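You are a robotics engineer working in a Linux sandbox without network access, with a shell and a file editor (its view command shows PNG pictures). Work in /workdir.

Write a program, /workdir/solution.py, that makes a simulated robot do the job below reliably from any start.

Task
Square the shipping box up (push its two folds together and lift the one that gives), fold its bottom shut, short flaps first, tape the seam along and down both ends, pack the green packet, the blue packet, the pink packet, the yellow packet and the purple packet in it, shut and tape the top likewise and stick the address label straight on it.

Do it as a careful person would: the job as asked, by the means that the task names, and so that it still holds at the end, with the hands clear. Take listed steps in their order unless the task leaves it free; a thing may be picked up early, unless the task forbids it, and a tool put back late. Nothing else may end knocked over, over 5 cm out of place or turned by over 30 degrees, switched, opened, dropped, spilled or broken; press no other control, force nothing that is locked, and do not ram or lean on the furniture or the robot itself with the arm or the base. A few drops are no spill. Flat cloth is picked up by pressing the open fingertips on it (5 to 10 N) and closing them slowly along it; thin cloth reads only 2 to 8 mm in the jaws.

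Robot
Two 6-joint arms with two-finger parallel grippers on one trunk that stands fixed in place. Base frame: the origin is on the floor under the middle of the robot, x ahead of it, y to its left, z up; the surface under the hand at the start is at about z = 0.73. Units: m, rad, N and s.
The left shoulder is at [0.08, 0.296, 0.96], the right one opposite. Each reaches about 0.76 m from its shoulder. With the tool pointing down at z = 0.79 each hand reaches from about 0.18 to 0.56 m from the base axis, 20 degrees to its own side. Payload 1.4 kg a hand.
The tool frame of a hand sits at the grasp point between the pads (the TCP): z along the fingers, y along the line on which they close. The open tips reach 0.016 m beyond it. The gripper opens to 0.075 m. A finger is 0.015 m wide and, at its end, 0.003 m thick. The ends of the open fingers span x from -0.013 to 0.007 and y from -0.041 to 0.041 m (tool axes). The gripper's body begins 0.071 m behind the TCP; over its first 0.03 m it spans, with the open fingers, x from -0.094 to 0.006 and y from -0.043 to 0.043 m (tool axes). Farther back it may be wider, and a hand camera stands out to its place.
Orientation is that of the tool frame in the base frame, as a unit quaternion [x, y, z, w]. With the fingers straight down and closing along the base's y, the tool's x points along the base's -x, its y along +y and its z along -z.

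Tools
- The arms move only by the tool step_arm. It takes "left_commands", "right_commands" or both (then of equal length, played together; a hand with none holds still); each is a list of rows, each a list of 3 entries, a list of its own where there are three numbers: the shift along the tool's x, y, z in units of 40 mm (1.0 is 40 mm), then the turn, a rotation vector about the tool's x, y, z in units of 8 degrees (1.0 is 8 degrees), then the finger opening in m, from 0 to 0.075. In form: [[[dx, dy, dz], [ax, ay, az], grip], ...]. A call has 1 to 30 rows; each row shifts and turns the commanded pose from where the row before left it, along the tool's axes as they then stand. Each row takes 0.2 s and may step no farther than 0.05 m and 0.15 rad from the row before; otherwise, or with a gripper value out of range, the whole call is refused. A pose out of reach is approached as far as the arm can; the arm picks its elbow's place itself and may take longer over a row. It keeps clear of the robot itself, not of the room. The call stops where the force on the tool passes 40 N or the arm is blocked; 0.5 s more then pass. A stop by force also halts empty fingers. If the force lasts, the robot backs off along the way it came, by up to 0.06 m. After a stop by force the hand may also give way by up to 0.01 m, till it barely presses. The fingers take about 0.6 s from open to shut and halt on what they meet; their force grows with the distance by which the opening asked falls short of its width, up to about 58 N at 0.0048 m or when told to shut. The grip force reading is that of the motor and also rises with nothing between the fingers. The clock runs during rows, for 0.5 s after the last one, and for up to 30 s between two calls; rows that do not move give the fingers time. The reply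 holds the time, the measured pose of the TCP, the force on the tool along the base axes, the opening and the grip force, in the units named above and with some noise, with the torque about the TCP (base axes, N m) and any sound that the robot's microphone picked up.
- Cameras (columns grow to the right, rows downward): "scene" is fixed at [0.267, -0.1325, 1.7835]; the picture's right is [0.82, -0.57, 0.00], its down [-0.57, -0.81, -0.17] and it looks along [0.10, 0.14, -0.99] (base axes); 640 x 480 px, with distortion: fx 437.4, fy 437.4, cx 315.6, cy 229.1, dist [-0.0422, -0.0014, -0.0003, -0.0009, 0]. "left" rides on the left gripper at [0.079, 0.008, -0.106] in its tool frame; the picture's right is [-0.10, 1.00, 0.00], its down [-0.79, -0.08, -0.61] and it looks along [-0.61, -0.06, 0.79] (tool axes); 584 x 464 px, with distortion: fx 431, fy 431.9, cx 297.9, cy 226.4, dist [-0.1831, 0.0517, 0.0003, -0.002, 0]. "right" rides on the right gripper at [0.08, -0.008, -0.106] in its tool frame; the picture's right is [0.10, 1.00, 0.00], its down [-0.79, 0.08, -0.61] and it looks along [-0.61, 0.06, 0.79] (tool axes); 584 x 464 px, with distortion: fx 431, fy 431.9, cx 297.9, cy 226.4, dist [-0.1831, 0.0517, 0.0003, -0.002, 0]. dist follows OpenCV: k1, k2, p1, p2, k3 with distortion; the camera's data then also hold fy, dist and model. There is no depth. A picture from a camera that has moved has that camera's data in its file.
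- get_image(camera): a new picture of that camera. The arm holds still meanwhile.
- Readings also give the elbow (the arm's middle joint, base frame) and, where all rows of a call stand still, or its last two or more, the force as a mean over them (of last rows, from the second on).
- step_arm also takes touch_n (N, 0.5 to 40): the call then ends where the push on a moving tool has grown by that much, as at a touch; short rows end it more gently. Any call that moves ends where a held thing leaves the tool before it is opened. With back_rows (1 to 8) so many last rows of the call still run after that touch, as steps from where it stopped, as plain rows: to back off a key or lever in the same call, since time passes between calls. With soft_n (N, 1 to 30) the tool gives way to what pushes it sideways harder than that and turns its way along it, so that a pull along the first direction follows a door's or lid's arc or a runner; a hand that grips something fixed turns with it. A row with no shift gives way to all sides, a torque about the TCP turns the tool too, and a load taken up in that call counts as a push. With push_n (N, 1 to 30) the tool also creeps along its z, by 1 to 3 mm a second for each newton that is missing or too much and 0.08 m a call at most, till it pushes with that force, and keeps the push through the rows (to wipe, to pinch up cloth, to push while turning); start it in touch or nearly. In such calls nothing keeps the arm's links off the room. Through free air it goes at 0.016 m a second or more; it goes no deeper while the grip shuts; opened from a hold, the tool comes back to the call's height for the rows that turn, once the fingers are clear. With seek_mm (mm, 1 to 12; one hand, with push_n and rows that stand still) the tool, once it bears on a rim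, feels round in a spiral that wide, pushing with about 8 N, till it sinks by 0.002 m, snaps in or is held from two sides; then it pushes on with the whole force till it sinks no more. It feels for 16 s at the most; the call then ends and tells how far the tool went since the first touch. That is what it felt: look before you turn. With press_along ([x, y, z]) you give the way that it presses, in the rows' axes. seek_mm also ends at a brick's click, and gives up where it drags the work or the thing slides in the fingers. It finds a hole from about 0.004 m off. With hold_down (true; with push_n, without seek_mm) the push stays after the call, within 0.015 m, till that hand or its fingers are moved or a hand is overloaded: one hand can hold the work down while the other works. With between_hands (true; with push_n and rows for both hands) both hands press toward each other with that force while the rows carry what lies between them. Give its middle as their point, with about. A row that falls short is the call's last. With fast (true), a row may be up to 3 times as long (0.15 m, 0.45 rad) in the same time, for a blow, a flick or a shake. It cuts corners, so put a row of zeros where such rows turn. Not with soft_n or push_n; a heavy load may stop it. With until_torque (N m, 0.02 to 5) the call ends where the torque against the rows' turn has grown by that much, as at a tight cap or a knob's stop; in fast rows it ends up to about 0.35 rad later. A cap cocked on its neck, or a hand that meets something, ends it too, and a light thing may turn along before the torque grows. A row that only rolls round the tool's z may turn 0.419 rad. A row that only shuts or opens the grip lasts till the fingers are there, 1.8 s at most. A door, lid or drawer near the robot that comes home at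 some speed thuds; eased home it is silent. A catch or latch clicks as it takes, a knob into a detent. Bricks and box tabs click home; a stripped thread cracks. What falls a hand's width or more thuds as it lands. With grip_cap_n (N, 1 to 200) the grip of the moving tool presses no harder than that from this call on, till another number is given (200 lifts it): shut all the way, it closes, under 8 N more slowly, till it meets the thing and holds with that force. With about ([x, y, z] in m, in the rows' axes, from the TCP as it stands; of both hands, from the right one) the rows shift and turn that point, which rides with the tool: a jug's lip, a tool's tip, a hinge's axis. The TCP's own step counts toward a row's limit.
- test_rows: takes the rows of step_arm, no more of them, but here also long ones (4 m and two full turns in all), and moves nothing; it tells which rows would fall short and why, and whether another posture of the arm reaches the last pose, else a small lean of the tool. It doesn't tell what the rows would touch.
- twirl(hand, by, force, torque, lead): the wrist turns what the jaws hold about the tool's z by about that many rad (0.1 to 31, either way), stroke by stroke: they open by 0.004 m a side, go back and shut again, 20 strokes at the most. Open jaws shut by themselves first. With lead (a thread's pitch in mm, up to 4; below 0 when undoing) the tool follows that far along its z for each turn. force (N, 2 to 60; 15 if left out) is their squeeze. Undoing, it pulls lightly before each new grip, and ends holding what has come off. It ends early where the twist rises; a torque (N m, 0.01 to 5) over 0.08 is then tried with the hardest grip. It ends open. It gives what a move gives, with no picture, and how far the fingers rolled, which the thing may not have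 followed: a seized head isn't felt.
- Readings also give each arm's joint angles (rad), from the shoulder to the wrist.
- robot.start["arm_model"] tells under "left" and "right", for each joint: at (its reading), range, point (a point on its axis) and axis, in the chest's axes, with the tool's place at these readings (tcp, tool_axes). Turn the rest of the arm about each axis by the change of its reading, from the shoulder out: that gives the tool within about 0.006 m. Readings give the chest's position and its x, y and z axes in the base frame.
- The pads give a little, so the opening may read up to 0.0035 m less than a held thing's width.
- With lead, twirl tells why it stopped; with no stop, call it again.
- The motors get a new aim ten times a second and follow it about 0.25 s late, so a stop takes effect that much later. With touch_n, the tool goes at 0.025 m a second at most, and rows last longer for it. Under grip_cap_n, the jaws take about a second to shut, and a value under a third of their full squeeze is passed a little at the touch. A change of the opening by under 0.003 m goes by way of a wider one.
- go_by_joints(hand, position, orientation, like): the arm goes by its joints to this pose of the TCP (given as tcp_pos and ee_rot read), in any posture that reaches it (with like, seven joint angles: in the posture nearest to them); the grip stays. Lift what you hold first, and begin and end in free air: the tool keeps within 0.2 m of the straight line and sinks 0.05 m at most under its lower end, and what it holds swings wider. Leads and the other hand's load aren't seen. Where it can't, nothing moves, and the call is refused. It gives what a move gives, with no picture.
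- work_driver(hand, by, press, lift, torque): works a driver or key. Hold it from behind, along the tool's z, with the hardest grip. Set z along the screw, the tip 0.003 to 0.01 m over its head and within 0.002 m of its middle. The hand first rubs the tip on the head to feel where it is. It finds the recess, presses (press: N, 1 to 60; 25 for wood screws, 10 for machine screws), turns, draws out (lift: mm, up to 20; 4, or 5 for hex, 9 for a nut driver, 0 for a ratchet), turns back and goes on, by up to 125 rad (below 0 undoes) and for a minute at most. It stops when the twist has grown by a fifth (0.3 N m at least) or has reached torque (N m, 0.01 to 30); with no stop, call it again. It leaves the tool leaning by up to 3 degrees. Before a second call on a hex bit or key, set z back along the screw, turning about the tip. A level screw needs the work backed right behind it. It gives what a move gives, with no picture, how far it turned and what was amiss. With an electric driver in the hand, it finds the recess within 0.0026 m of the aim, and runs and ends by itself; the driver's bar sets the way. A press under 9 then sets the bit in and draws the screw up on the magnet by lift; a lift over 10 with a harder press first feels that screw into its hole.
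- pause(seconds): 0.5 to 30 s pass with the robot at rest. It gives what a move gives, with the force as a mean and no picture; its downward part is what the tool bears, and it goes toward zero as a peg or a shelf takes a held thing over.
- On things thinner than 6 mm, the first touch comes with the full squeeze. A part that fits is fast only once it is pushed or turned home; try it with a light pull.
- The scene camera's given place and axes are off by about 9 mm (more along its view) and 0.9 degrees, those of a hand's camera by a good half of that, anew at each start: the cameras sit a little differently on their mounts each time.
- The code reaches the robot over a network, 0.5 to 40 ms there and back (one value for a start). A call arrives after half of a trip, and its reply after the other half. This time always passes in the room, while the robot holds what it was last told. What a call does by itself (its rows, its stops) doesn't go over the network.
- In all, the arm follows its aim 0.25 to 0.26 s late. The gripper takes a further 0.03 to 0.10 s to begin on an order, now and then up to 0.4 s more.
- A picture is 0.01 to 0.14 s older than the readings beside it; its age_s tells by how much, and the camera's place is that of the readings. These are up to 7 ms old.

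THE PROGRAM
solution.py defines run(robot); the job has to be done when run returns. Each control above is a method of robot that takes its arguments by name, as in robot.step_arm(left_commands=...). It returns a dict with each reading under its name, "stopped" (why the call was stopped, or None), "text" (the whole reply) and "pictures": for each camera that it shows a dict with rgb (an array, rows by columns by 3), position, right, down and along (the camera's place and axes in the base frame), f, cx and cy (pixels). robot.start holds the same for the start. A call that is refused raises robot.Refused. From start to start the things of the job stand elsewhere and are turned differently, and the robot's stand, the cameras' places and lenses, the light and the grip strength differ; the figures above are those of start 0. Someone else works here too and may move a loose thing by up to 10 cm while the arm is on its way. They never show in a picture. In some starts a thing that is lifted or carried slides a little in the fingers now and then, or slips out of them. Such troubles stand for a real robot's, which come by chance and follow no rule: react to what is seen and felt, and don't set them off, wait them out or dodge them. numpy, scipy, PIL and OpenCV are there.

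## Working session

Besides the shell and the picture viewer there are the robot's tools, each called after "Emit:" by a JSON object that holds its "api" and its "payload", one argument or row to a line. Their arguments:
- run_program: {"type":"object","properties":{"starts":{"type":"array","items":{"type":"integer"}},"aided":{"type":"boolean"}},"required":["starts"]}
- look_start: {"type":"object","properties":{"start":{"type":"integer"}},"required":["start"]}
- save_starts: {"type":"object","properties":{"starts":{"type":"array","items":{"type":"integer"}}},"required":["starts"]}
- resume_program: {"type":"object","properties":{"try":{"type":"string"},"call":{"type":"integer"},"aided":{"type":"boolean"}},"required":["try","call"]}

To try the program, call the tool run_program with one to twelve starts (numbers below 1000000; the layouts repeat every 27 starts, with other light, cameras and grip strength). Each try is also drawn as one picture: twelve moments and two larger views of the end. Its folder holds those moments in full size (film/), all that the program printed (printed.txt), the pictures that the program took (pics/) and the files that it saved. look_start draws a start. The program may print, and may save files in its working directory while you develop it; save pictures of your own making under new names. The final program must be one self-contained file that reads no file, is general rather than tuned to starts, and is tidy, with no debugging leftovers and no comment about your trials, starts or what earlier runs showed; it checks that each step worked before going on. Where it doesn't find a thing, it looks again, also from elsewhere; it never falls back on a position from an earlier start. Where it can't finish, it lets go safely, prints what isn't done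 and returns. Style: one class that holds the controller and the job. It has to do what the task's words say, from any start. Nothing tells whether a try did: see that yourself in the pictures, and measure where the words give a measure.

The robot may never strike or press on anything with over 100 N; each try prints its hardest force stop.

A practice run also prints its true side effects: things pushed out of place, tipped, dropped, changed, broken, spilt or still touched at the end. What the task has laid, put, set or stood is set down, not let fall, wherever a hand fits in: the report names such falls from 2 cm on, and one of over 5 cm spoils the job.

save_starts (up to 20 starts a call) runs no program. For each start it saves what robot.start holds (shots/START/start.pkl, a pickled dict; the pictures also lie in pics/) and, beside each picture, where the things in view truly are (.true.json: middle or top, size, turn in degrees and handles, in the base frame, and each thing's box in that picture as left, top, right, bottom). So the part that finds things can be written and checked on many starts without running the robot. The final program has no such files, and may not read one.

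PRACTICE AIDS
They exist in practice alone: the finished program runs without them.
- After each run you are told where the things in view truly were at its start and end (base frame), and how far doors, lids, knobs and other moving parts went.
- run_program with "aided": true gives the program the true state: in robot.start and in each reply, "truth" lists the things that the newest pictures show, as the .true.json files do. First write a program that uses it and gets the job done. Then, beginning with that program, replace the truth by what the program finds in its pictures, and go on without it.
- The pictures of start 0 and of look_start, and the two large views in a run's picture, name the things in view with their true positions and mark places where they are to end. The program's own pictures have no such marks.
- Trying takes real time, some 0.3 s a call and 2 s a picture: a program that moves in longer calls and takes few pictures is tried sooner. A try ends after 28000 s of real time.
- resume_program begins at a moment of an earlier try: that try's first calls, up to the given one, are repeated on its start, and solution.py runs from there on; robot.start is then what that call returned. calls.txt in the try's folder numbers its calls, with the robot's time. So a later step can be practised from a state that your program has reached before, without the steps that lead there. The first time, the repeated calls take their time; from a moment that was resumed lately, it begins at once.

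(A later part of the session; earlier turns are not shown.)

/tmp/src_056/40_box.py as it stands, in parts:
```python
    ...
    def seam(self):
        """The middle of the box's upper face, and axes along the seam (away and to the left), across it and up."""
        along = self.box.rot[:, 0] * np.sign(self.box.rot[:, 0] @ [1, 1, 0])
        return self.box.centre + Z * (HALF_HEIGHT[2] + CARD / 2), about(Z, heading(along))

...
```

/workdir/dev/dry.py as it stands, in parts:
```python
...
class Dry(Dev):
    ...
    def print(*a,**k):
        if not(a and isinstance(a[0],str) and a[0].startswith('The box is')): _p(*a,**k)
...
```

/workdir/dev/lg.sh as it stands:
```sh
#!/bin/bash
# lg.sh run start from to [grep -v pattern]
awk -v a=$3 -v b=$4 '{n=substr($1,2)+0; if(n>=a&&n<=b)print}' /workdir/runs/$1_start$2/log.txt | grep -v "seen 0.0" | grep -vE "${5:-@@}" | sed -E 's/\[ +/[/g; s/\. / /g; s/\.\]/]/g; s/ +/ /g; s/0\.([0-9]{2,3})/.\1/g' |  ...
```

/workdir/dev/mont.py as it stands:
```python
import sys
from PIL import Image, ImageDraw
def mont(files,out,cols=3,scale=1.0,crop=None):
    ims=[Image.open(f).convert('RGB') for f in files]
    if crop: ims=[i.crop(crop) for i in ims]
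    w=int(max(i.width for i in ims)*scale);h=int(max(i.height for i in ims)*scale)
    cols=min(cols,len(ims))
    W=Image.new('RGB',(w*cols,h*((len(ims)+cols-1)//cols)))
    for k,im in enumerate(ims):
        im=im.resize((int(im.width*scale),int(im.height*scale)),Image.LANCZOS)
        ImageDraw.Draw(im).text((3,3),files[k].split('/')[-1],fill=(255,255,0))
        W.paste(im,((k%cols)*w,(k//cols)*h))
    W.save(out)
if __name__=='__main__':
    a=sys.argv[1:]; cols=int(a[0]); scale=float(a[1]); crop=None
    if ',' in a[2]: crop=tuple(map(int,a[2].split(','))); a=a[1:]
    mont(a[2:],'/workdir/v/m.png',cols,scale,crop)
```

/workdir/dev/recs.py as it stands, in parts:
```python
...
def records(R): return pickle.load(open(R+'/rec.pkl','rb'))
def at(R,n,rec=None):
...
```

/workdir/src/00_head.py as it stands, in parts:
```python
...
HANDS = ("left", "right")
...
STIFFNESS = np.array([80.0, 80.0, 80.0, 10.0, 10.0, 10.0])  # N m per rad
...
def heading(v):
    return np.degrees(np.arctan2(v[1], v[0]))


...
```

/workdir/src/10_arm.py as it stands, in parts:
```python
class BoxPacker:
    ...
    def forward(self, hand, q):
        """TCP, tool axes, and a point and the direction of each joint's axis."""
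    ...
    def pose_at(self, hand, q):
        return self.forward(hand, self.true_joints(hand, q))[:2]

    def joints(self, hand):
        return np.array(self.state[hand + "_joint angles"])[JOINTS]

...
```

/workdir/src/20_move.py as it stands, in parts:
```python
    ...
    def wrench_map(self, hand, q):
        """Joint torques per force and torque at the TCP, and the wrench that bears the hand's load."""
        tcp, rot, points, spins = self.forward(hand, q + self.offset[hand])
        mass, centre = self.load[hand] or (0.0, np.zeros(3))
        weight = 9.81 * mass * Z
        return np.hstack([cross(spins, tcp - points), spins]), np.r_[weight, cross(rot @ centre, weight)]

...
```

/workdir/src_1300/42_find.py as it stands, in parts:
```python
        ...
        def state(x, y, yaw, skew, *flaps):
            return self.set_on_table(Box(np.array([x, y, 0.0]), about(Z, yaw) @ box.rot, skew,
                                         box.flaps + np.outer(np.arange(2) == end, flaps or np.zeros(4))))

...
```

```bash
cd /workdir; cat > /tmp/a.py <<'E'
exec(open('dev/recs.py').read())
import re
rows=[]
for R in sorted(glob.glob('runs/0[56]*_start*')):
    if not os.path.exists(R+'/rec.pkl') or int(R[5:8])<56: continue
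    rec=records(R)
    for i,r in enumerate(rec):
        if r['name']=='step_arm' and r['reply'].get('stopped') and 'blocked' in r['reply']['stopped']:
            print(R,r['n'],r['reply']['stopped'][:40],{k:len(v) for k,v in r['kw'].items() if isinstance(v,list)}, r['snap']['holding'])
E
python3 /tmp/a.py; cat src/60_gun.py
```

```text
runs/056_start13 120 stopped in row 3 (right hand): the arm w {'left_commands': 3, 'right_commands': 3} {'left': None, 'right': None}
runs/056_start13 135 stopped in row 3 (right hand): the arm w {'left_commands': 3, 'right_commands': 3} {'left': None, 'right': None}
runs/056_start13 171 stopped in row 22 (right hand): the arm  {'left_commands': 22, 'right_commands': 22} {'left': None, 'right': None}
runs/057_start1 149 stopped in row 8 (left hand): the arm wa {'left_commands': 8} {'left': 'gun', 'right': None}
runs/057_start1 153 stopped in row 1 (left hand): the arm wa {'left_commands': 1} {'left': 'gun', 'right': None}
runs/057_start1 157 stopped in row 1 (left hand): the arm wa {'left_commands': 1} {'left': 'gun', 'right': None}
runs/057_start1 161 stopped in row 1 (left hand): the arm wa {'left_commands': 1} {'left': 'gun', 'right': None}
runs/057_start1 188 stopped in row 9 (left hand): the arm wa {'left_commands': 9} {'left': 'gun', 'right': None}
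runs/057_start1 195 stopped in row 8 (left hand): the arm wa {'left_commands': 8} {'left': 'gun', 'right': None}
runs/057_start1 196 stopped in row 5 (left hand): the arm wa {'left_commands': 5} {'left': 'gun', 'right': None}
runs/057_start1 221 stopped in row 12 (left hand): the arm w {'left_commands': 12} {'left': 'gun', 'right': None}
runs/057_start1 228 stopped in row 8 (left hand): the arm wa {'left_commands': 8} {'left': 'gun', 'right': None}
runs/057_start1 229 stopped in row 5 (left hand): the arm wa {'left_commands': 5} {'left': 'gun', 'right': None}
runs/057_start1 255 stopped in row 19 (left hand): the arm w {'left_commands': 19} {'left': 'gun', 'right': None}
runs/057_start1 259 stopped in row 1 (left hand): the arm wa {'left_commands': 1} {'left': 'gun', 'right': None}
runs/057_start1 266 stopped in row 8 (left hand): the arm wa {'left_commands': 8} {'left': 'gun', 'right': None}
runs/057_start1 267 stopped in row 5 (left hand): the arm wa {'left_commands': 5, 'right_commands': 5} {'left': 'gun', 'right': None}
runs/057_start10 237 stopped in row 8 (left hand): the arm wa {'left_commands': 8} {'left': 'gun', 'right': None}
runs/057_start10 267 stopped in row 8 (left hand): the arm wa {'left_commands': 8} {'left': 'gun', 'right': None}
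runs/057_start10 293 stopped in row 12 (left hand): the arm w {'left_commands': 12} {'left': 'gun', 'right': None}
runs/057_start10 297 stopped in row 1 (left hand): the arm wa {'left_commands': 1} {'left': 'gun', 'right': None}
runs/057_start10 304 stopped in row 8 (left hand): the arm wa {'left_commands': 8} {'left': 'gun', 'right': None}
runs/057_start10 333 stopped in row 8 (left hand): the arm wa {'left_commands': 8} {'left': 'gun', 'right': None}
runs/059_start20 261 stopped in row 15 (left hand): the arm w {'left_commands': 15} {'left': None, 'right': None}
runs/059_start20 452 stopped in row 21 (left hand): the arm w {'left_commands': 21} {'left': None, 'right': None}
runs/060_start109 177 stopped in row 30 (left hand): the arm w {'left_commands': 30} {'left': 'gun', 'right': None}
runs/060_start109 181 stopped in row 16 (left hand): the arm w {'left_commands': 16} {'left': 'gun', 'right': None}
runs/060_start109 185 stopped in row 2 (left hand): the arm wa {'left_commands': 2} {'left': 'gun', 'right': None}
runs/060_start117 353 stopped in row 10 (right hand): the arm  {'left_commands': 10, 'right_commands': 10} {'left': None, 'right': None}
runs/060_start117 384 stopped in row 11 (right hand): the arm  {'left_commands': 11, 'right_commands': 11} {'left': None, 'right': None}
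runs/060_start117 432 stopped in row 11 (right hand): the arm  {'left_commands': 11, 'right_commands': 11} {'left': None, 'right': None}
runs/060_start117 452 stopped in row 11 (right hand): the arm  {'left_commands': 11, 'right_commands': 11} {'left': None, 'right': None}
runs/060_start118 188 stopped in row 7 (left hand): the arm wa {'left_commands': 7} {'left': 'gun', 'right': None}
runs/060_start118 217 stopped in row 7 (left hand): the arm wa {'left_commands': 7} {'left': 'gun', 'right': None}
runs/060_start118 248 stopped in row 7 (left hand): the arm wa {'left_commands': 7} {'left': 'gun', 'right': None}
runs/060_start118 295 stopped in row 7 (left hand): the arm wa {'left_commands': 7} {'left': 'gun', 'right': None}
runs/060_start118 337 stopped in row 7 (left hand): the arm wa {'left_commands': 7} {'left': 'gun', 'right': None}
runs/060_start118 367 stopped in row 7 (left hand): the arm wa {'left_commands': 7} {'left': 'gun', 'right': None}
runs/060_start128 89 stopped in row 3 (right hand): the arm w {'left_commands': 3, 'right_commands': 3} {'left': None, 'right': None}
runs/060_start128 107 stopped in row 3 (right hand): the arm w {'left_commands': 3, 'right_commands': 3} {'left': None, 'right': None}

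    # ---------------------------------------------------------------- the tape gun

    @staticmethod
    def gun_grasp(lean, backward):
        """The TCP and the tool's axes in the gun's frame."""
        return touch(HANDLE, leaning(lean, 0, 180 * backward))[:2]

    def hold_gun(self, place, tool):
        """Note that the left hand holds the gun, with its TCP and its axes so in the gun's frame."""
        ring = np.array([(np.cos(a), np.sin(a), 0) for a in np.arange(0, 6.28, 0.524)])
        outline = np.vstack([ROLL + ring * ROLL_RADIUS, [(0.1, -0.05, 0), (0.127, -0.026, 0), (-0.02, -0.035, 0)]])
        points = np.vstack([outline + Z * GUN_HEIGHT, outline - Z * GUN_HEIGHT])
        want = np.minimum(BERTH, 0.06 * np.linalg.norm((points - ROLLER)[:, :2], axis=1))
        balls = np.vstack([np.c_[points, 0 * want, want], [(*ROLLER + Z * z, ROLLER_RADIUS, 0) for z in (-0.018, 0.018)],
                           [(u, -0.0175, 0, 0.016, 0.01) for u in (-0.14, -0.11, -0.08)]])
        balls[:, :3] = (balls[:, :3] - place) @ tool
        self.gun_hold, self.holding["left"], self.cargo["left"] = (place, tool), "gun", balls
        self.load["left"] = (GUN_MASS, (GUN_BALANCE - place) @ tool)

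    def gun_way(self, place, rot, point=np.zeros(3), push=np.zeros(3)):
        """The waypoint that brings a point of the held gun to a place, pushing there."""
        arm = rot @ (point - self.gun_hold[0])
        return Way(place - arm, rot @ self.gun_hold[1], 0.0, np.r_[push, cross(arm, push)])

    def gun_pose(self):
        place, tool = self.pose("left")
        rot = tool @ self.gun_hold[1].T
        return place - rot @ self.gun_hold[0], rot

    def sight_gun(self, tolerance):
        """See from the rim of its roll and the foot of its handle how the gun has slid in the jaws.

        Returns how far that has shifted the roller, and notes it if it is more than a tolerance.
        """
        view, (centre, rot), (place, tool) = self.look("left"), self.gun_pose(), self.gun_hold
        red, blue, _ = np.moveaxis(self.colours(view) - self.grey["left"], -1, 0) / 0.6
        outward = spun(2, np.radians(np.linspace(160, 235, 16)))[:, :, 0]
        edges = (np.clip(-blue, 0, 1), RIM + outward * RIM_RADIUS, outward), (np.clip(red + blue, 0, 1), FOOT, X)
        slip, spread = np.zeros(4), np.array([0.1, 0.006, 0.0007, 0.003])
        for share in (1, 0.4, 0.15, 0.05):
            slips = slip + self.random.normal(0, share, (4000, 4)) * spread

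            def seen(image, points):
                slid = place + slips[:, None, 1:] + (points - place) @ spun(1, -slips[:, 0])
                return self.sample(image, self.project(view, centre + slid @ rot.T)).mean(1)

            contrast = np.mean([[seen(image, points - out * step) - seen(image, points + out * step) for image, points, out in edges]
                                for step in (0.0003, 0.0008, 0.0016)], 0)
            best = np.argmax(contrast.sum(0) - 0.02 * ((slips / spread) ** 2).sum(1))
            slip = slips[best]
        pivot = spun(1, slip[0])
        shift = np.linalg.norm((pivot - UPRIGHT) @ (ROLLER - place) + slip[1:]) * (contrast[0, best] > 0.3)
        if shift > tolerance:
            self.hold_gun(place - slip[1:] @ pivot, pivot.T @ tool)
        return shift

    def plan_grasps(self, *grasps, floor=-np.inf):
        """The route through grasps of the gun, each from above; they are given as its pose, a lean and whether it is backward."""
        route = [Way(centre + rot @ place + Z * height, rot @ tool, 0.05)
                 for (centre, rot), *grasp in grasps for place, tool in [self.gun_grasp(*grasp)] for height in (0.07, 0.0)]
        return self.rate("left", route, [self.blocks(but=["gun"])] * len(route), None, floor)

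    def take_gun(self, choice):
        """Grasp the gun by its handle and lift it."""
        self.approach("gun", left=choice)
        centre, rot = self.things["gun"]
        self.move(0.08, left=choice.route[1])
        self.fingers(5, left=0.0)
        self.check(0.015 < self.state["left_finger_gap"] < 0.028, "the fingers have missed the gun's handle")
        place, tool = self.pose("left")
        place, tool = rot.T @ (place - centre), rot.T @ tool
        self.hold_gun(np.array([place[0], HANDLE[1], place[2]]), axes(tool[:, 2] * [1, 0, 1], Y * tool[1, 1]))
        self.move(0.05, left=self.gun_way(centre + Z * 0.06, rot))

    def lay_gun(self, centre, rot):
        self.travel("left", self.posture("left", *self.gun_way(centre + Z * 0.07, rot)[:2]), speed=0.15)
        self.move(0.06, left=self.gun_way(centre + Z * 0.016, rot))
        self.move(0.02, left=self.gun_way(centre - Z * 0.002, rot))
        centre, rot = self.gun_pose()
        self.things["gun"] = np.r_[centre[:2], HEIGHTS["gun"]], about(Z, heading(rot[:, 0]))
        self.let_go("left")
        self.fingers(2, left=0.0)
        self.fingers(4, left=0.05)
        place, tool = self.target("left")
        self.move(0.08, left=Way(place + Z * 0.07, tool))

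    def gun_reach(self, pose):
        """How well the hand can grasp the gun if it lies so."""
        return max(self.plan_grasps((pose, lean, backward))[0] for backward, leans in LEANS.items() for lean in np.linspace(*leans, 4))

    def ready_grasp(self):
        return Choice(*self.plan_grasps((self.things["gun"], BACKWARD_LEAN, True)), None)

    def stow_gun(self, left_of):
        """See that the gun lies to the left of a line and, if that can be, so that the hand can take it backward for taping."""
        def outline(pose):
            return self.edge_points(placed(SOLIDS["gun"], *pose), 0.025)[0]

        def pose(x, y, yaw):
            centre, rot = np.array([x, 0.0, HEIGHTS["gun"]]), about(Z, yaw)
            return centre + Y * (left_of + y - outline((centre, rot))[:, 1].min()), rot

        def judge(ready, backward, floor, lean, *values):
            there = pose(*values)
            room = min(self.clearance(placed(SOLIDS["gun"], *there), ["gun"]), (outline(there)[:, 0].min() - self.edge) / BERTH)
            score, route, path = self.plan_grasps((self.things["gun"], lean, backward), (there, lean, backward),
                                                  *[(there, BACKWARD_LEAN, True)] * ready, floor=np.inf if room < floor else floor)
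            return min(score, room), route, path

        if "gun" in self.lost:
            self.take_stock("gun")
        if self.gun_reach(self.things["gun"]) < 0.4:
            self.drag("gun", self.gun_reach)
        clear = outline(self.things["gun"])[:, 1].min() > left_of - 0.025
        if clear and self.ready_grasp().score > 0.5:
            return
        for ready, backward in ((True, False), (True, True), (False, False), (False, True))[:2 if clear else 4]:
            least, most = LEANS[backward]
            choice = self.best_of(partial(judge, ready, backward), [least, 0.33, 0, -100], [most, 0.58, 0.08, 30], [20, 0.48, 0, -30], 400)
            if choice.score > 0.35:
                self.take_gun(choice)
                self.lay_gun(*pose(*choice.values[1:]))
                return
        self.check(clear, "there is no place for the gun")

    def return_gun(self):
        """Put the gun back where it lay."""
        def judge(backward, floor, lean):
            return self.plan_grasps((self.things["gun"], lean, backward), (self.gun_home, lean, backward), floor=floor)

        for _ in range(4):
            self.take_stock("gun")
            (centre, rot), (home, home_rot) = self.things["gun"], self.gun_home
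            if np.linalg.norm(centre - home) < 0.02 and np.linalg.norm(turn_of(rot @ home_rot.T)) < 0.2:
                return
            choice = max((self.best_of(partial(judge, backward), [least], [most], [20], 30) for backward, (least, most) in LEANS.items()),
                         key=lambda choice: choice.score)
            if choice.score > 0.2:
                self.take_gun(choice)
                self.lay_gun(*self.gun_home)
            else:
                self.stow_gun(self.box.centre[1] + 0.25)
        raise Setback("the gun doesn't get back to its place")
```

```bash
cd /workdir; cat > /tmp/a.py <<'E'
exec(open('dev/recs.py').read())
for R in sorted(glob.glob('runs/060_start*')):
    rec=records(R)
    d=None
    k=0
    for i,r in enumerate(rec):
        if r['name']=='get_image' and r['snap']['holding']['left']=='gun' and r['kw']['camera']=='left' and r['snap']['hold_down'] and rec[i+1]['name']=='step_arm' and rec[i-1]['name']=='pause' and np.linalg.norm(r['snap']['push']['left'])<1e-6:
            for j in (i-2,i+1,i+2):
                d=at(R,rec[j]['n'],rec); q=d.joints('left'); a=d.aim['left']
                lag=d.forward('left',a)[0]-d.forward('left',q)[0]
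                jac,load=d.wrench_map('left',q)
                print(R[5:],rec[j]['n'],'q',q.round(2),'lag',(lag*1000).round(0),'%.0f'%(np.linalg.norm(lag)*1000),'dq',(a-q).round(3),'model',(jac@load/STIFFNESS).round(3)[1:4],'F',d.state['left_ft_force'],'STOP' if d.state['stopped'] else '', d.gun_hold[0].round(3) if j==i-2 else '')
            k+=1
            if k>=1: break
E
python3 /tmp/a.py 2>&1 | sed -E 's/\[ +/[/g; s/\. / /g; s/ +/ /g'
```

```text
060_start109 211 q [1.22 -0.52 2.09 0.04 1.75 0.04] lag [-3 -3 35.] 35 dq [0.005 -0.012 -0.004 -0.119 -0.005 0.017] model [-0.02 -0.027 -0.105] F [0.9, 3.0, -4.1] [-0.059 -0.018 -0.006]
060_start109 214 q [1.22 -0.54 2.42 -0.26 1.75 0.05] lag [-0 -2 35.] 35 dq [0.004 -0.015 -0.007 -0.111 0.006 0.01 ] model [-0.02 -0.028 -0.104] F [-1.1, 2.6, -3.5] 
060_start109 215 q [1.15 -0.56 2.39 -0.22 1.7 0.01] lag [18 14 49.] 54 dq [-0.024 -0.032 -0.04 -0.076 0.066 -0.083] model [-0.02 -0.028 -0.105] F [-4.2, -2.9, -8.2] 
060_start112 143 q [1.26 -0.51 2.12 0.13 1.85 0.02] lag [-1 -4 37.] 37 dq [0 -0.014 -0.023 -0.092 -0.005 0.007] model [-0.02 -0.027 -0.103] F [-0.2, -0.5, -1.6] [-0.056 -0.018 -0.009]
060_start112 146 q [1.28 -0.54 2.46 -0.2 1.86 0.02] lag [2 -8 36.] 37 dq [-0.001 -0.004 -0.022 -0.106 0.002 0.009] model [-0.02 -0.027 -0.104] F [-0.3, 1.0, -1.0] 
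060_start112 147 q [1.21 -0.56 2.42 -0.16 1.8 0 ] lag [21 12 44.] 50 dq [-0.027 -0.024 -0.047 -0.051 0.068 -0.1 ] model [-0.02 -0.028 -0.106] F [-4.5, -0.5, -9.2] 
060_start114 174 q [1.16 -0.56 2.13 0.2 1.72 0.02] lag [1 -5 36.] 37 dq [-0.004 -0.013 -0.02 -0.098 -0.009 0.014] model [-0.019 -0.027 -0.104] F [1.6, -0.8, 0.1] [-0.056 -0.018 -0.007]
060_start114 177 q [1.17 -0.57 2.44 -0.08 1.72 0.02] lag [6 -7 36.] 37 dq [-0.013 -0.009 -0.021 -0.1 -0.005 0.012] model [-0.019 -0.027 -0.104] F [-0.8, -0.4, 0.6] 
060_start114 178 q [1.09 -0.58 2.4 -0.05 1.65 0 ] lag [22 10 44.] 50 dq [-0.026 -0.024 -0.043 -0.064 0.067 -0.092] model [-0.019 -0.028 -0.105] F [-5.3, -0.3, -9.8] 
060_start116 146 q [1.14 -0.61 2.15 0.11 1.55 -0.07] lag [-4 -1 39.] 40 dq [0.008 -0.018 -0.021 -0.096 -0.008 -0 ] model [-0.018 -0.027 -0.105] F [1.6, -1.9, -0.4] [-0.056 -0.018 -0.006]
060_start116 149 q [1.14 -0.61 2.4 -0.06 1.55 -0.07] lag [0 -4 39.] 39 dq [0.006 -0.018 -0.02 -0.099 0.007 0.002] model [-0.018 -0.027 -0.101] F [1.6, 1.0, -6.1] 
060_start116 150 q [1.06 -0.6 2.34 -0.04 1.49 -0.1 ] lag [20 6 48.] 52 dq [-0.015 -0.011 -0.042 -0.098 0.069 -0.09 ] model [-0.018 -0.027 -0.102] F [-4.4, 0.0, -8.7] 
060_start117 144 q [1.14 -0.61 2.15 0.17 1.59 0.01] lag [-0 -1 39.] 39 dq [0 -0.025 -0.011 -0.109 0 0.001] model [-0.018 -0.027 -0.104] F [2.9, -3.6, 0.5] [-0.055 -0.018 -0.006]
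060_start117 147 q [1.16 -0.65 2.49 -0.15 1.6 0.01] lag [1 -4 35.] 35 dq [-0.003 -0.014 -0.007 -0.111 -0.005 0.007] model [-0.018 -0.027 -0.104] F [-0.3, 0.5, 0.1] 
060_start117 148 q [1.08 -0.64 2.44 -0.14 1.53 -0.02] lag [17 9 49.] 52 dq [-0.024 -0.026 -0.041 -0.081 0.05 -0.077] model [-0.018 -0.028 -0.104] F [-2.2, -1.7, -7.9] 
060_start118 185 q [1.05 -0.52 2.1 0.06 1.54 0.04] lag [-5 -0 40.] 40 dq [0.007 -0.026 -0.014 -0.101 -0.007 -0.001] model [-0.019 -0.027 -0.103] F [1.3, -2.3, -0.1] [-0.06 -0.018 -0.006]
060_start118 188 q [1.06 -0.53 2.44 -0.17 1.54 0.04] lag [3 -11 63.] 64 dq [0.003 -0.012 -0.03 -0.188 -0 0.01 ] model [-0.019 -0.026 -0.096] F [0.4, -0.3, -1.2] STOP 
060_start118 189 q [1.06 -0.53 2.45 -0.16 1.54 0.03] lag [2 -6 40.] 40 dq [-0 -0.017 -0.029 -0.085 0 0.007] model [-0.019 -0.026 -0.094] F [0.1, 0.4, -0.6] 
060_start119 144 q [0.97 -0.71 2.18 0.21 1.46 -0.03] lag [-2 0 37.] 37 dq [0.001 -0.024 -0.016 -0.095 -0.005 0.003] model [-0.017 -0.027 -0.103] F [2.2, -1.1, 0.1] [-0.055 -0.018 -0.007]
060_start119 147 q [0.98 -0.78 2.5 -0.02 1.47 -0.03] lag [0 -2 39.] 39 dq [-0.005 -0.026 -0.016 -0.1 -0.01 0.009] model [-0.017 -0.027 -0.103] F [2.0, -1.0, -0.1] 
060_start119 148 q [0.89 -0.75 2.45 -0.02 1.39 -0.06] lag [18 9 51.] 55 dq [-0.023 -0.016 -0.049 -0.09 0.056 -0.091] model [-0.017 -0.027 -0.103] F [-4.9, -0.8, -8.0] 
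060_start120 144 q [1.02 -0.68 2.17 0.22 1.52 0.03] lag [-4 -1 37.] 37 dq [0.007 -0.026 -0.014 -0.096 -0.005 0.003] model [-0.017 -0.027 -0.104] F [1.3, -1.7, -3.6] [-0.059 -0.018 -0.007]
060_start120 147 q [1.03 -0.76 2.51 -0.03 1.54 0.02] lag [-0 -4 39.] 39 dq [0.004 -0.022 -0.017 -0.103 0.001 0.011] model [-0.017 -0.028 -0.104] F [0.8, 0.1, 0.1] 
060_start120 148 q [0.94 -0.74 2.46 -0.02 1.45 0 ] lag [19 9 48.] 52 dq [-0.015 -0.014 -0.05 -0.08 0.072 -0.099] model [-0.017 -0.028 -0.105] F [-4.5, -1.2, -8.6] 
060_start125 145 q [1.17 -0.58 2.12 0.14 1.69 0.07] lag [-2 -1 38.] 38 dq [0.004 -0.022 -0.01 -0.11 0.003 -0 ] model [-0.019 -0.027 -0.104] F [1.3, -0.2, -3.0] [-0.058 -0.018 -0.006]
060_start125 148 q [1.18 -0.63 2.49 -0.21 1.7 0.06] lag [1 -5 36.] 37 dq [0.002 -0.007 -0.016 -0.11 0.003 0.006] model [-0.019 -0.028 -0.105] F [-1.1, -0.1, -0.2] 
060_start125 149 q [1.1 -0.63 2.45 -0.18 1.63 0.04] lag [16 9 49.] 52 dq [-0.018 -0.019 -0.044 -0.084 0.059 -0.087] model [-0.019 -0.028 -0.106] F [-2.9, -2.1, -9.4] 
060_start128 181 q [1 -0.49 2.1 0.19 1.64 0.06] lag [2 -9 33.] 34 dq [0.01 -0.008 -0.009 -0.115 0.002 -0.003] model [-0.02 -0.027 -0.105] F [-0.4, 0.2, -1.3] [-0.057 -0.018 -0.005]
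060_start128 184 q [1 -0.51 2.39 -0.04 1.65 0.05] lag [4 -10 35.] 37 dq [0.004 -0.011 -0.012 -0.115 0.002 0.01 ] model [-0.02 -0.028 -0.104] F [-0.5, 0.3, -2.4] 
060_start128 185 q [0.94 -0.48 2.48 -0.19 1.58 0.04] lag [21 12 83.] 87 dq [-0.023 -0.053 -0.18 0.096 0.073 -0.095] model [-0.02 -0.028 -0.106] F [-4.2, -4.9, -1.6] 
060_start132 164 q [1.24 -0.56 2.1 0.19 1.85 0.04] lag [-1 -1 37.] 37 dq [0.004 -0.025 -0.009 -0.105 0.005 0.003] model [-0.018 -0.027 -0.102] F [1.9, -2.2, 1.9] [-0.061 -0.018 -0.008]
060_start132 167 q [1.25 -0.62 2.44 -0.09 1.86 0.04] lag [1 -5 33.] 33 dq [-0 -0.018 -0.002 -0.114 0.002 0.013] model [-0.018 -0.027 -0.103] F [2.8, -2.1, -0.7] 
060_start132 168 q [1.18 -0.64 2.41 -0.08 1.8 0.02] lag [18 12 38.] 44 dq [-0.024 -0.021 -0.04 -0.052 0.065 -0.091] model [-0.019 -0.028 -0.106] F [-2.7, -1.9, -8.3] 
```

```bash
cd /workdir; cat > /tmp/a.py <<'E'
exec(open('dev/recs.py').read())
out=[]
for R in sorted(glob.glob('runs/060_start*')+glob.glob('runs/057_start*')+glob.glob('runs/059_start*')):
    if not os.path.exists(R+'/rec.pkl') or not os.path.exists(R+'/ck_end.pkl'): continue
    rec=records(R)
    d=at(R,60,rec)
    for i,r in enumerate(rec):
        if r['name']!='step_arm' or r['n']<60: continue
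        s=r['snap']; d.state=r['reply']
        for k in('aim','goal','offset','load','base','push','holding'): setattr(d,k,s[k])
        for h in HANDS:
            if h+'_commands' not in r['kw']: continue
            st=r['reply']['stopped'] or ''
            if st and not('blocked' in st and h in st): continue
            if s['adrift'] : continue
            q=d.joints(h); a=d.aim[h]
            if st: q=d.goal[h]
            A=d.forward(h,a)[0]
            lr=A-d.forward(h,q)[0]; lt=A-d.pose_at(h,q)[0]
            out.append((R[5:],r['n'],h,bool(st),np.linalg.norm(lr),np.linalg.norm(lt),np.linalg.norm(d.state[h+'_ft_force']),np.linalg.norm(d.push[h][:3]),d.holding[h]))
pickle.dump(out,open('/tmp/lag.pkl','wb'))
for o in out:
    if o[3]: print(o[0],o[1],o[2],'read %.0f true %.0f F %.1f push %.1f'%(o[4]*1e3,o[5]*1e3,o[6],o[7]),o[8])
ok=[o for o in out if not o[3]]
for lo,hi in((0,1),(1,2),(2,3),(3,4),(4,6),(6,8),(8,10),(10,13),(13,17),(17,30)):
    b=[o for o in ok if lo<=o[6]<hi]
    print(lo,hi,len(b),'read',np.sort([round(o[4]*1e3) for o in b])[-6:],'true',np.sort([round(o[5]*1e3) for o in b])[-6:])
E
python3 /tmp/a.py 2>&1 | sed -E 's/\[ +/[/g; s/\. / /g; s/ +/ /g'
```

```text
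Traceback (most recent call last):
 File "/tmp/a.py", line 6, in <module>
 d=at(R,60,rec)
 File "<string>", line 12, in at
IndexError: list index out of range
```

```bash
cd /workdir; sed -i 's/d=at(R,60,rec)/d=at(R,rec[5]["n"],rec)/' /tmp/a.py; python3 /tmp/a.py 2>&1 | sed -E 's/\[ +/[/g; s/\. / /g; s/ +/ /g'
```

```text
057_start1 149 left read 38 true 75 F 1.6 push 0.0 gun
057_start1 153 left read 52 true 88 F 1.8 push 0.0 gun
057_start1 157 left read 52 true 88 F 2.5 push 0.0 gun
057_start1 161 left read 55 true 91 F 2.8 push 0.0 gun
057_start1 188 left read 38 true 76 F 1.4 push 0.0 gun
057_start1 195 left read 38 true 76 F 2.4 push 0.0 gun
057_start1 221 left read 37 true 75 F 2.1 push 0.0 gun
057_start1 228 left read 38 true 76 F 2.2 push 0.0 gun
057_start1 255 left read 38 true 74 F 1.8 push 0.0 gun
057_start1 259 left read 52 true 89 F 1.8 push 0.0 gun
057_start1 266 left read 38 true 76 F 2.4 push 0.0 gun
057_start10 237 left read 38 true 68 F 2.0 push 0.0 gun
057_start10 267 left read 38 true 68 F 1.6 push 0.0 gun
057_start10 293 left read 38 true 67 F 2.5 push 0.0 gun
057_start10 297 left read 59 true 88 F 1.3 push 0.0 gun
057_start10 304 left read 37 true 67 F 2.7 push 0.0 gun
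057_start10 333 left read 38 true 68 F 2.2 push 0.0 gun
059_start20 261 left read 5 true 42 F 13.7 push 0.0 None
059_start20 452 left read 6 true 49 F 7.7 push 0.0 None
060_start109 177 left read 34 true 66 F 1.5 push 0.0 gun
060_start109 181 left read 33 true 71 F 1.9 push 0.0 gun
060_start109 185 left read 33 true 71 F 1.8 push 0.0 gun
060_start117 353 right read 53 true 47 F 2.0 push 7.5 None
060_start117 384 right read 53 true 47 F 1.4 push 7.5 None
060_start117 432 right read 51 true 46 F 1.5 push 7.5 None
060_start117 452 right read 54 true 48 F 0.9 push 7.5 None
060_start118 188 left read 32 true 63 F 1.3 push 0.0 gun
060_start118 217 left read 32 true 63 F 1.8 push 0.0 gun
060_start118 248 left read 32 true 63 F 1.6 push 0.0 gun
060_start118 295 left read 32 true 64 F 1.7 push 0.0 gun
060_start118 337 left read 32 true 64 F 2.1 push 0.0 gun
060_start118 367 left read 32 true 64 F 2.2 push 0.0 gun
060_start128 89 right read 81 true 118 F 1.5 push 12.0 None
060_start128 107 right read 81 true 118 F 0.5 push 12.0 None
0 1 104 read [20 34 35 35 36 39] true [48 49 51 56 57 58]
1 2 533 read [37 37 37 37 37 68] true [59 60 62 63 65 66]
2 3 1110 read [38 39 39 40 40 41] true [64 64 66 66 69 71]
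3 4 982 read [39 41 41 43 43 48] true [64 64 65 66 71 78]
4 6 1189 read [46 47 47 52 86 87] true [74 79 79 81 82 83]
6 8 732 read [58 58 61 62 62 87] true [79 79 81 83 86 88]
8 10 531 read [77 78 80 84 87 513] true [88 89 91 91 95 540]
10 13 493 read [82 82 82 85 89 95] true [96 96 96 104 113 114]
13 17 172 read [88 89 89 89 90 104] true [94 96 100 101 103 107]
17 30 24 read [72 76 82 83 89 132] true [75 77 78 85 108 126]
```

```bash
cd /workdir; cat > /tmp/a.py <<'E'
exec(open('dev/recs.py').read())
R='runs/060_start119'
rec=records(R)
for r in rec:
    if r['n'] in (301,304,305,306,316,328,340,352,364,376,104,105,108):
        p=r['reply']
        if 'right_tcp_pos' in p: print(r['n'],r['name'],{k:(len(v) if isinstance(v,list) else v) for k,v in r['kw'].items()},p['right_tcp_pos'],p['right_joint angles'],p['right_ft_force'],p['right_moment'],p['right_elbow'],p.get('heard'))
d=at(R,303,rec); print(d.offset, d.low,d.high, d.box.centre, heading(d.seam()[1][:,0]), d.edge)
E
python3 /tmp/a.py; python3 dev/mont.py 2 1 runs/060_start119/v0300_scene.png runs/060_start119/v0303_scene.png
```

```text
104 step_arm {'right_commands': 13} [0.39, -0.0087, 0.993] [0.518, 0.243, 0.0, 1.669, 0.649, 0.813, -0.887] [1.2, 0.9, -1.6] [0.11, 0.03, 0.01] [0.1313, -0.2618, 1.2163] None
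105 step_arm {'left_commands': 30} [0.3901, -0.0083, 0.9939] [0.518, 0.243, 0.0, 1.667, 0.651, 0.813, -0.887] [1.1, 0.6, -2.3] [0.04, 0.01, 0.01] [0.1309, -0.2593, 1.2129] None
108 step_arm {'right_commands': 19, 'left_commands': 19} [0.3892, 0.0651, 0.8802] [0.771, 0.789, 0.0, 1.124, 0.965, 1.197, -0.766] [-4.4, -3.5, 0.6] [0.13, 0.04, -0.05] [0.2077, -0.1555, 1.1457] None
301 step_arm {'right_commands': 15} [0.3192, -0.0605, 0.9046] [0.414, 0.056, 0.0, 2.342, 0.087, 0.686, -0.51] [0.4, -0.2, 2.1] [-0.06, 0.13, -0.05] [0.0913, -0.2873, 1.2237] None
304 step_arm {'right_commands': 21, 'left_commands': 21} [0.3202, -0.0322, 0.9052] [0.585, 0.129, 0.0, 2.122, 0.339, 0.96, -0.464] [1.3, 1.3, 0.4] [-0.11, -0.02, -0.01] [0.1035, -0.2696, 1.2239] None
305 step_arm {'left_commands': 5, 'right_commands': 5, 'grip_cap_n': 200} [0.3228, -0.0343, 0.9036] [0.578, 0.127, 0.0, 2.133, 0.323, 0.962, -0.464] [2.5, 0.4, 1.0] [-0.1, -0.02, 0.0] [0.1048, -0.2726, 1.2233] None
306 step_arm {'left_commands': 4} [0.3228, -0.0342, 0.9036] [0.578, 0.127, 0.0, 2.133, 0.321, 0.962, -0.464] [1.1, 0.5, 1.5] [-0.11, 0.05, -0.02] [0.1048, -0.2726, 1.2233] None
316 step_arm {'right_commands': 21, 'left_commands': 21} [0.3185, -0.0133, 0.8966] [0.721, 0.061, 0.0, 2.271, 0.101, 1.133, -0.691] [3.3, 4.1, -0.1] [0.08, -0.1, -0.03] [0.0851, -0.2765, 1.2252] None
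328 step_arm {'right_commands': 23, 'left_commands': 23} [0.3156, 0.0005, 0.8369] [0.688, 0.281, 0.0, 2.328, -0.204, 1.089, -0.19] [-0.4, -2.2, 1.0] [-0.01, 0.04, 0.09] [0.1321, -0.2418, 1.2161] None
340 step_arm {'right_commands': 21, 'left_commands': 21} [0.3602, 0.0095, 0.8975] [0.782, 0.175, 0.0, 2.166, -0.012, 1.415, -0.421] [2.2, 3.6, -1.4] [0.13, -0.08, 0.02] [0.1078, -0.2528, 1.2188] None
352 step_arm {'right_commands': 19, 'left_commands': 19} [0.3855, 0.0116, 0.8955] [0.693, 0.286, 0.0, 1.993, 0.131, 1.265, -0.452] [3.8, 3.5, -1.7] [0.04, -0.21, -0.01] [0.1316, -0.2403, 1.2132] None
364 step_arm {'right_commands': 23, 'left_commands': 23} [0.3934, 0.0359, 0.8375] [0.679, 0.471, 0.0, 2.086, -0.239, 1.133, -0.499] [2.4, 0.4, 1.7] [0.01, 0.15, 0.01] [0.1691, -0.2142, 1.1952] None
376 step_arm {'right_commands': 21, 'left_commands': 21} [0.4284, 0.0801, 0.8552] [0.654, 0.635, 0.0, 1.745, -0.072, 1.052, -0.141] [2.1, 1.6, -1.2] [0.08, -0.04, 0.05] [0.202, -0.1929, 1.1696] None
{'left': array([-0.008,  0.   , -0.003,  0.029,  0.   ,  0.027]), 'right': array([ 0.003, -0.001, -0.002,  0.012,  0.002,  0.028])} [-2.583 -1.536  0.46  -1.536  0.035 -2.059] [3.019 2.059 3.054 1.536 3.107 2.059] [0.333 0.098 0.782] 82.19039319869543 0.23000000000000015
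```

View /workdir/v/m.png

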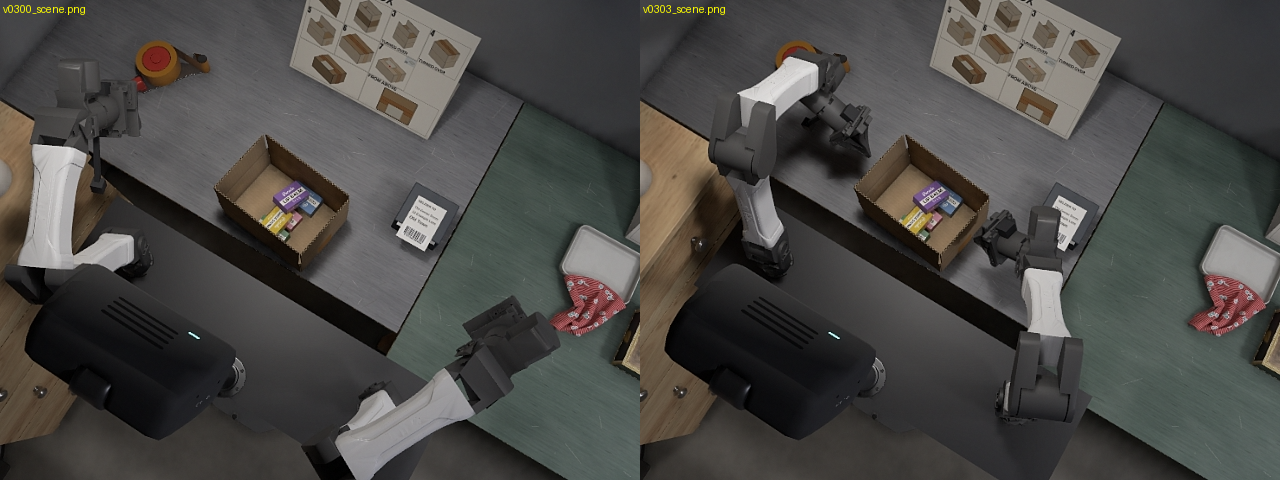

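```bash
cd /workdir; W=250 dev/lg.sh 060 119 304 380 "see |travel|RECOVER|SETBACK|APPROACH" | grep -A1 -E "fold_short|recover" | grep -v "^--" | cut -c1-200; grep -h "T box" runs/060_start119/log.txt | sed -n '20,200p' | awk '{print $1}' | wc -l; for s in 112 114 116 117 120 125 128 130; do echo $s; grep -B3 "APPROACH fold_short" runs/060_start$s/log.txt | grep "T box" | sed -E 's/.*skew/skew/' | cut -c1-30; done
```

```text
#304 fold_short 770.4 |l [.35 .237 .897] e[7 54 106] 27.4d F[19 -69 -176] g0.1/42 |r [.311 -.035 .901] e[-11 -47 110] 27.3d F[16 61 -113] g0.0/0 stopped in row 10 (right hand): the force on the tool p
#304 T box [.337 .102 .782] d[3 4 0] rot[0 0 -2] skew 92 1 2 4 1
#305 recover 772.1 |l [.352 .238 .898] e[2 1 1] 0.7d F[-0 -1 -2] g19.8/0 |r [.313 -.037 0.9 ] e[2 -2 -2] 0.6d F[-1 0 -1] g20.1/0 
#305 T box [.333 0.1 .782] d[-0 2 0] rot[0 0 -3] skew 92 2 2 4 1
#316 fold_short 798.0 |l [.397 .245 .889] e[55 65 97] 27.9d F[71 -72 -172] g0.1/43 |r [.309 -.017 .891] e[-5 -28 100] 24.4d F[14 33 -75] g0.0/0 stopped in row 10 (right hand): the force on the tool pa
#316 T box [.361 .116 .782] d[32 19 0] rot[0 0 -5] skew 92 1 2 4 1
#317 recover 799.8 |l [.396 .245 .891] e[-2 0 2] 1.6d F[3 -2 -6] g20.0/0 |r [.308 -.02 .892] e[-1 -3 0] 0.8d F[2 3 -5] g20.2/0 
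#317 T box [.358 .113 .782] d[30 16 0] rot[-0 -0 -2] skew 92 2 2 4 1
#328 fold_short 827.4 |l [.453 .239 .908] e[84 46 117] 37.4d F[30 -8 -61] g0.4/43 |r [.308 -.003 .833] e[-25 -27 42] 25.2d F[7 27 -78] g0.0/0 stopped in row 15 (right hand): the force on the tool pass
#328 T box [.396 .114 .782] d[44 5 0] rot[-0 -0 -14] skew 92 1 2 4 1
#329 recover 829.1 |l [.458 .242 .914] e[4 3 6] 2.0d F[-2 0 2] g19.4/0 |r [.311 -.002 .833] e[3 0 0] 0.9d F[-1 -1 1] g19.9/0 
#329 T box [.394 .113 .782] d[43 4 0] rot[-0 -0 -13] skew 92 2 2 4 1
#340 fold_short 856.0 |l [.473 .254 .876] e[55 65 85] 23.4d F[22 -35 -104] g0.1/43 |r [.351 .006 .892] e[5 -26 101] 21.0d F[27 26 -68] g0.0/0 stopped in row 11 (right hand): the force on the tool pass
#340 T box [.423 .129 .782] d[39 18 0] rot[-0 -0 -0] skew 92 1 2 4 1
#341 recover 857.8 |l [.475 .257 .877] e[2 3 0] 0.5d F[-0 -1 -1] g20.2/0 |r [.35 .006 .892] e[-1 -1 0] 0.4d F[1 0 -1] g20.0/0 left hand out of reach, approached as far as the arm can: row 1 (row 1: th
#341 T box [.421 .126 .782] d[36 15 0] rot[-0 -0 3] skew 92 2 2 4 1
#352 fold_short 882.0 |l [.481 .266 .908] e[38 61 117] 18.1d F[29 -14 -66] g0.4/43 |r [.376 .008 .891] e[-7 -34 100] 19.9d F[16 23 -64] g0.0/0 stopped in row 11 (right hand): the force on the tool pas
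#352 T box [.439 .139 .782] d[24 15 0] rot[-0 -0 2] skew 92 1 2 4 1
#353 recover 883.8 |l [.48 .265 .91 ] e[-1 -1 2] 2.1d F[1 1 -3] g19.9/0 |r [.377 .008 .897] e[1 -1 6] 0.9d F[1 2 -3] g20.5/0 
#353 T box [.429 .137 .782] d[15 13 0] rot[-0 0 3] skew 92 2 2 4 1
#364 fold_short 910.1 |l [.542 .264 .911] e[94 49 119] 29.5d F[13 -6 -32] g0.1/43 |r [.385 .032 .832] e[-11 -18 41] 22.5d F[11 17 -63] g0.1/0 stopped in row 17 (right hand): the force on the tool pass
#364 T box [.473 .145 .782] d[50 11 -0] rot[-0 -0 -16] skew 92 2 2 4 1
#365 recover 911.9 |l [.548 .267 .918] e[6 4 6] 1.7d F[-1 -0 -0] g19.8/0 |r [.384 .034 .834] e[-2 2 2] 0.8d F[1 -0 -1] g19.9/0 
#365 T box [.474 .146 .782] d[51 12 0] rot[-0 -0 -14] skew 92 2 2 4 1
#376 fold_short 940.4 |l [.615 .276 .913] e[100 58 121] 28.1d F[9 -5 -32] g0.5/43 |r [.421 .077 .851] e[-5 6 59] 28.4d F[7 14 -60] g0.0/0 stopped in row 16 (right hand): the force on the tool passed i
#376 T box [.526 .172 .782] d[54 27 -0] rot[-0 0 -13] skew 92 1 2 4 1
#377 recover 942.2 |l [.62 .278 .919] e[5 2 6] 2.0d F[-0 0 -2] g19.8/0 |r [.42 .078 .851] e[-1 1 0] 0.3d F[0 0 -0] g20.1/0 
#377 T box [.526 .174 .782] d[53 28 -0] rot[-0 0 -11] skew 92 2 2 4 1
158
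112
skew 91 0 0 0 0
skew 90 0 -0 1 0 gr[ 3. 60. 15
114
skew 101 0 0 0 0
skew 92 1 0 1 0 gr[ 5. 60. 15.
116
skew 91 0 -0 0 0
skew 90 0 -0 1 1 gr[ 4. 60. 15
117
skew 91 0 0 0 0
skew 91 -1 -0 2 -1 gr[ 3. 60. 
120
skew 93 0 0 0 0
skew 92 0 0 1 0 gr[ 6. 60. 14.
125
skew 93 0 0 0 0
skew 91 0 -0 1 0 gr[ 4. 60. 15
128
skew 95 0 -0 -0 1
skew 88 0 -1 -1 25 pi[-1. 14. 
skew 88 1 1 0 25 bl[  7. -43. 
skew 88 1 1 0 25 bl[  7. -42. 
skew 88 1 1 0 25 pi[ 0. 14.  2
skew 88 1 1 0 25 pi[ 0. 14.  2
skew 88 1 1 0 25 pi[ 0. 14.  2
skew 88 1 1 0 25 pi[ 0. 14.  2
130
skew 90 0 -0 0 0
```

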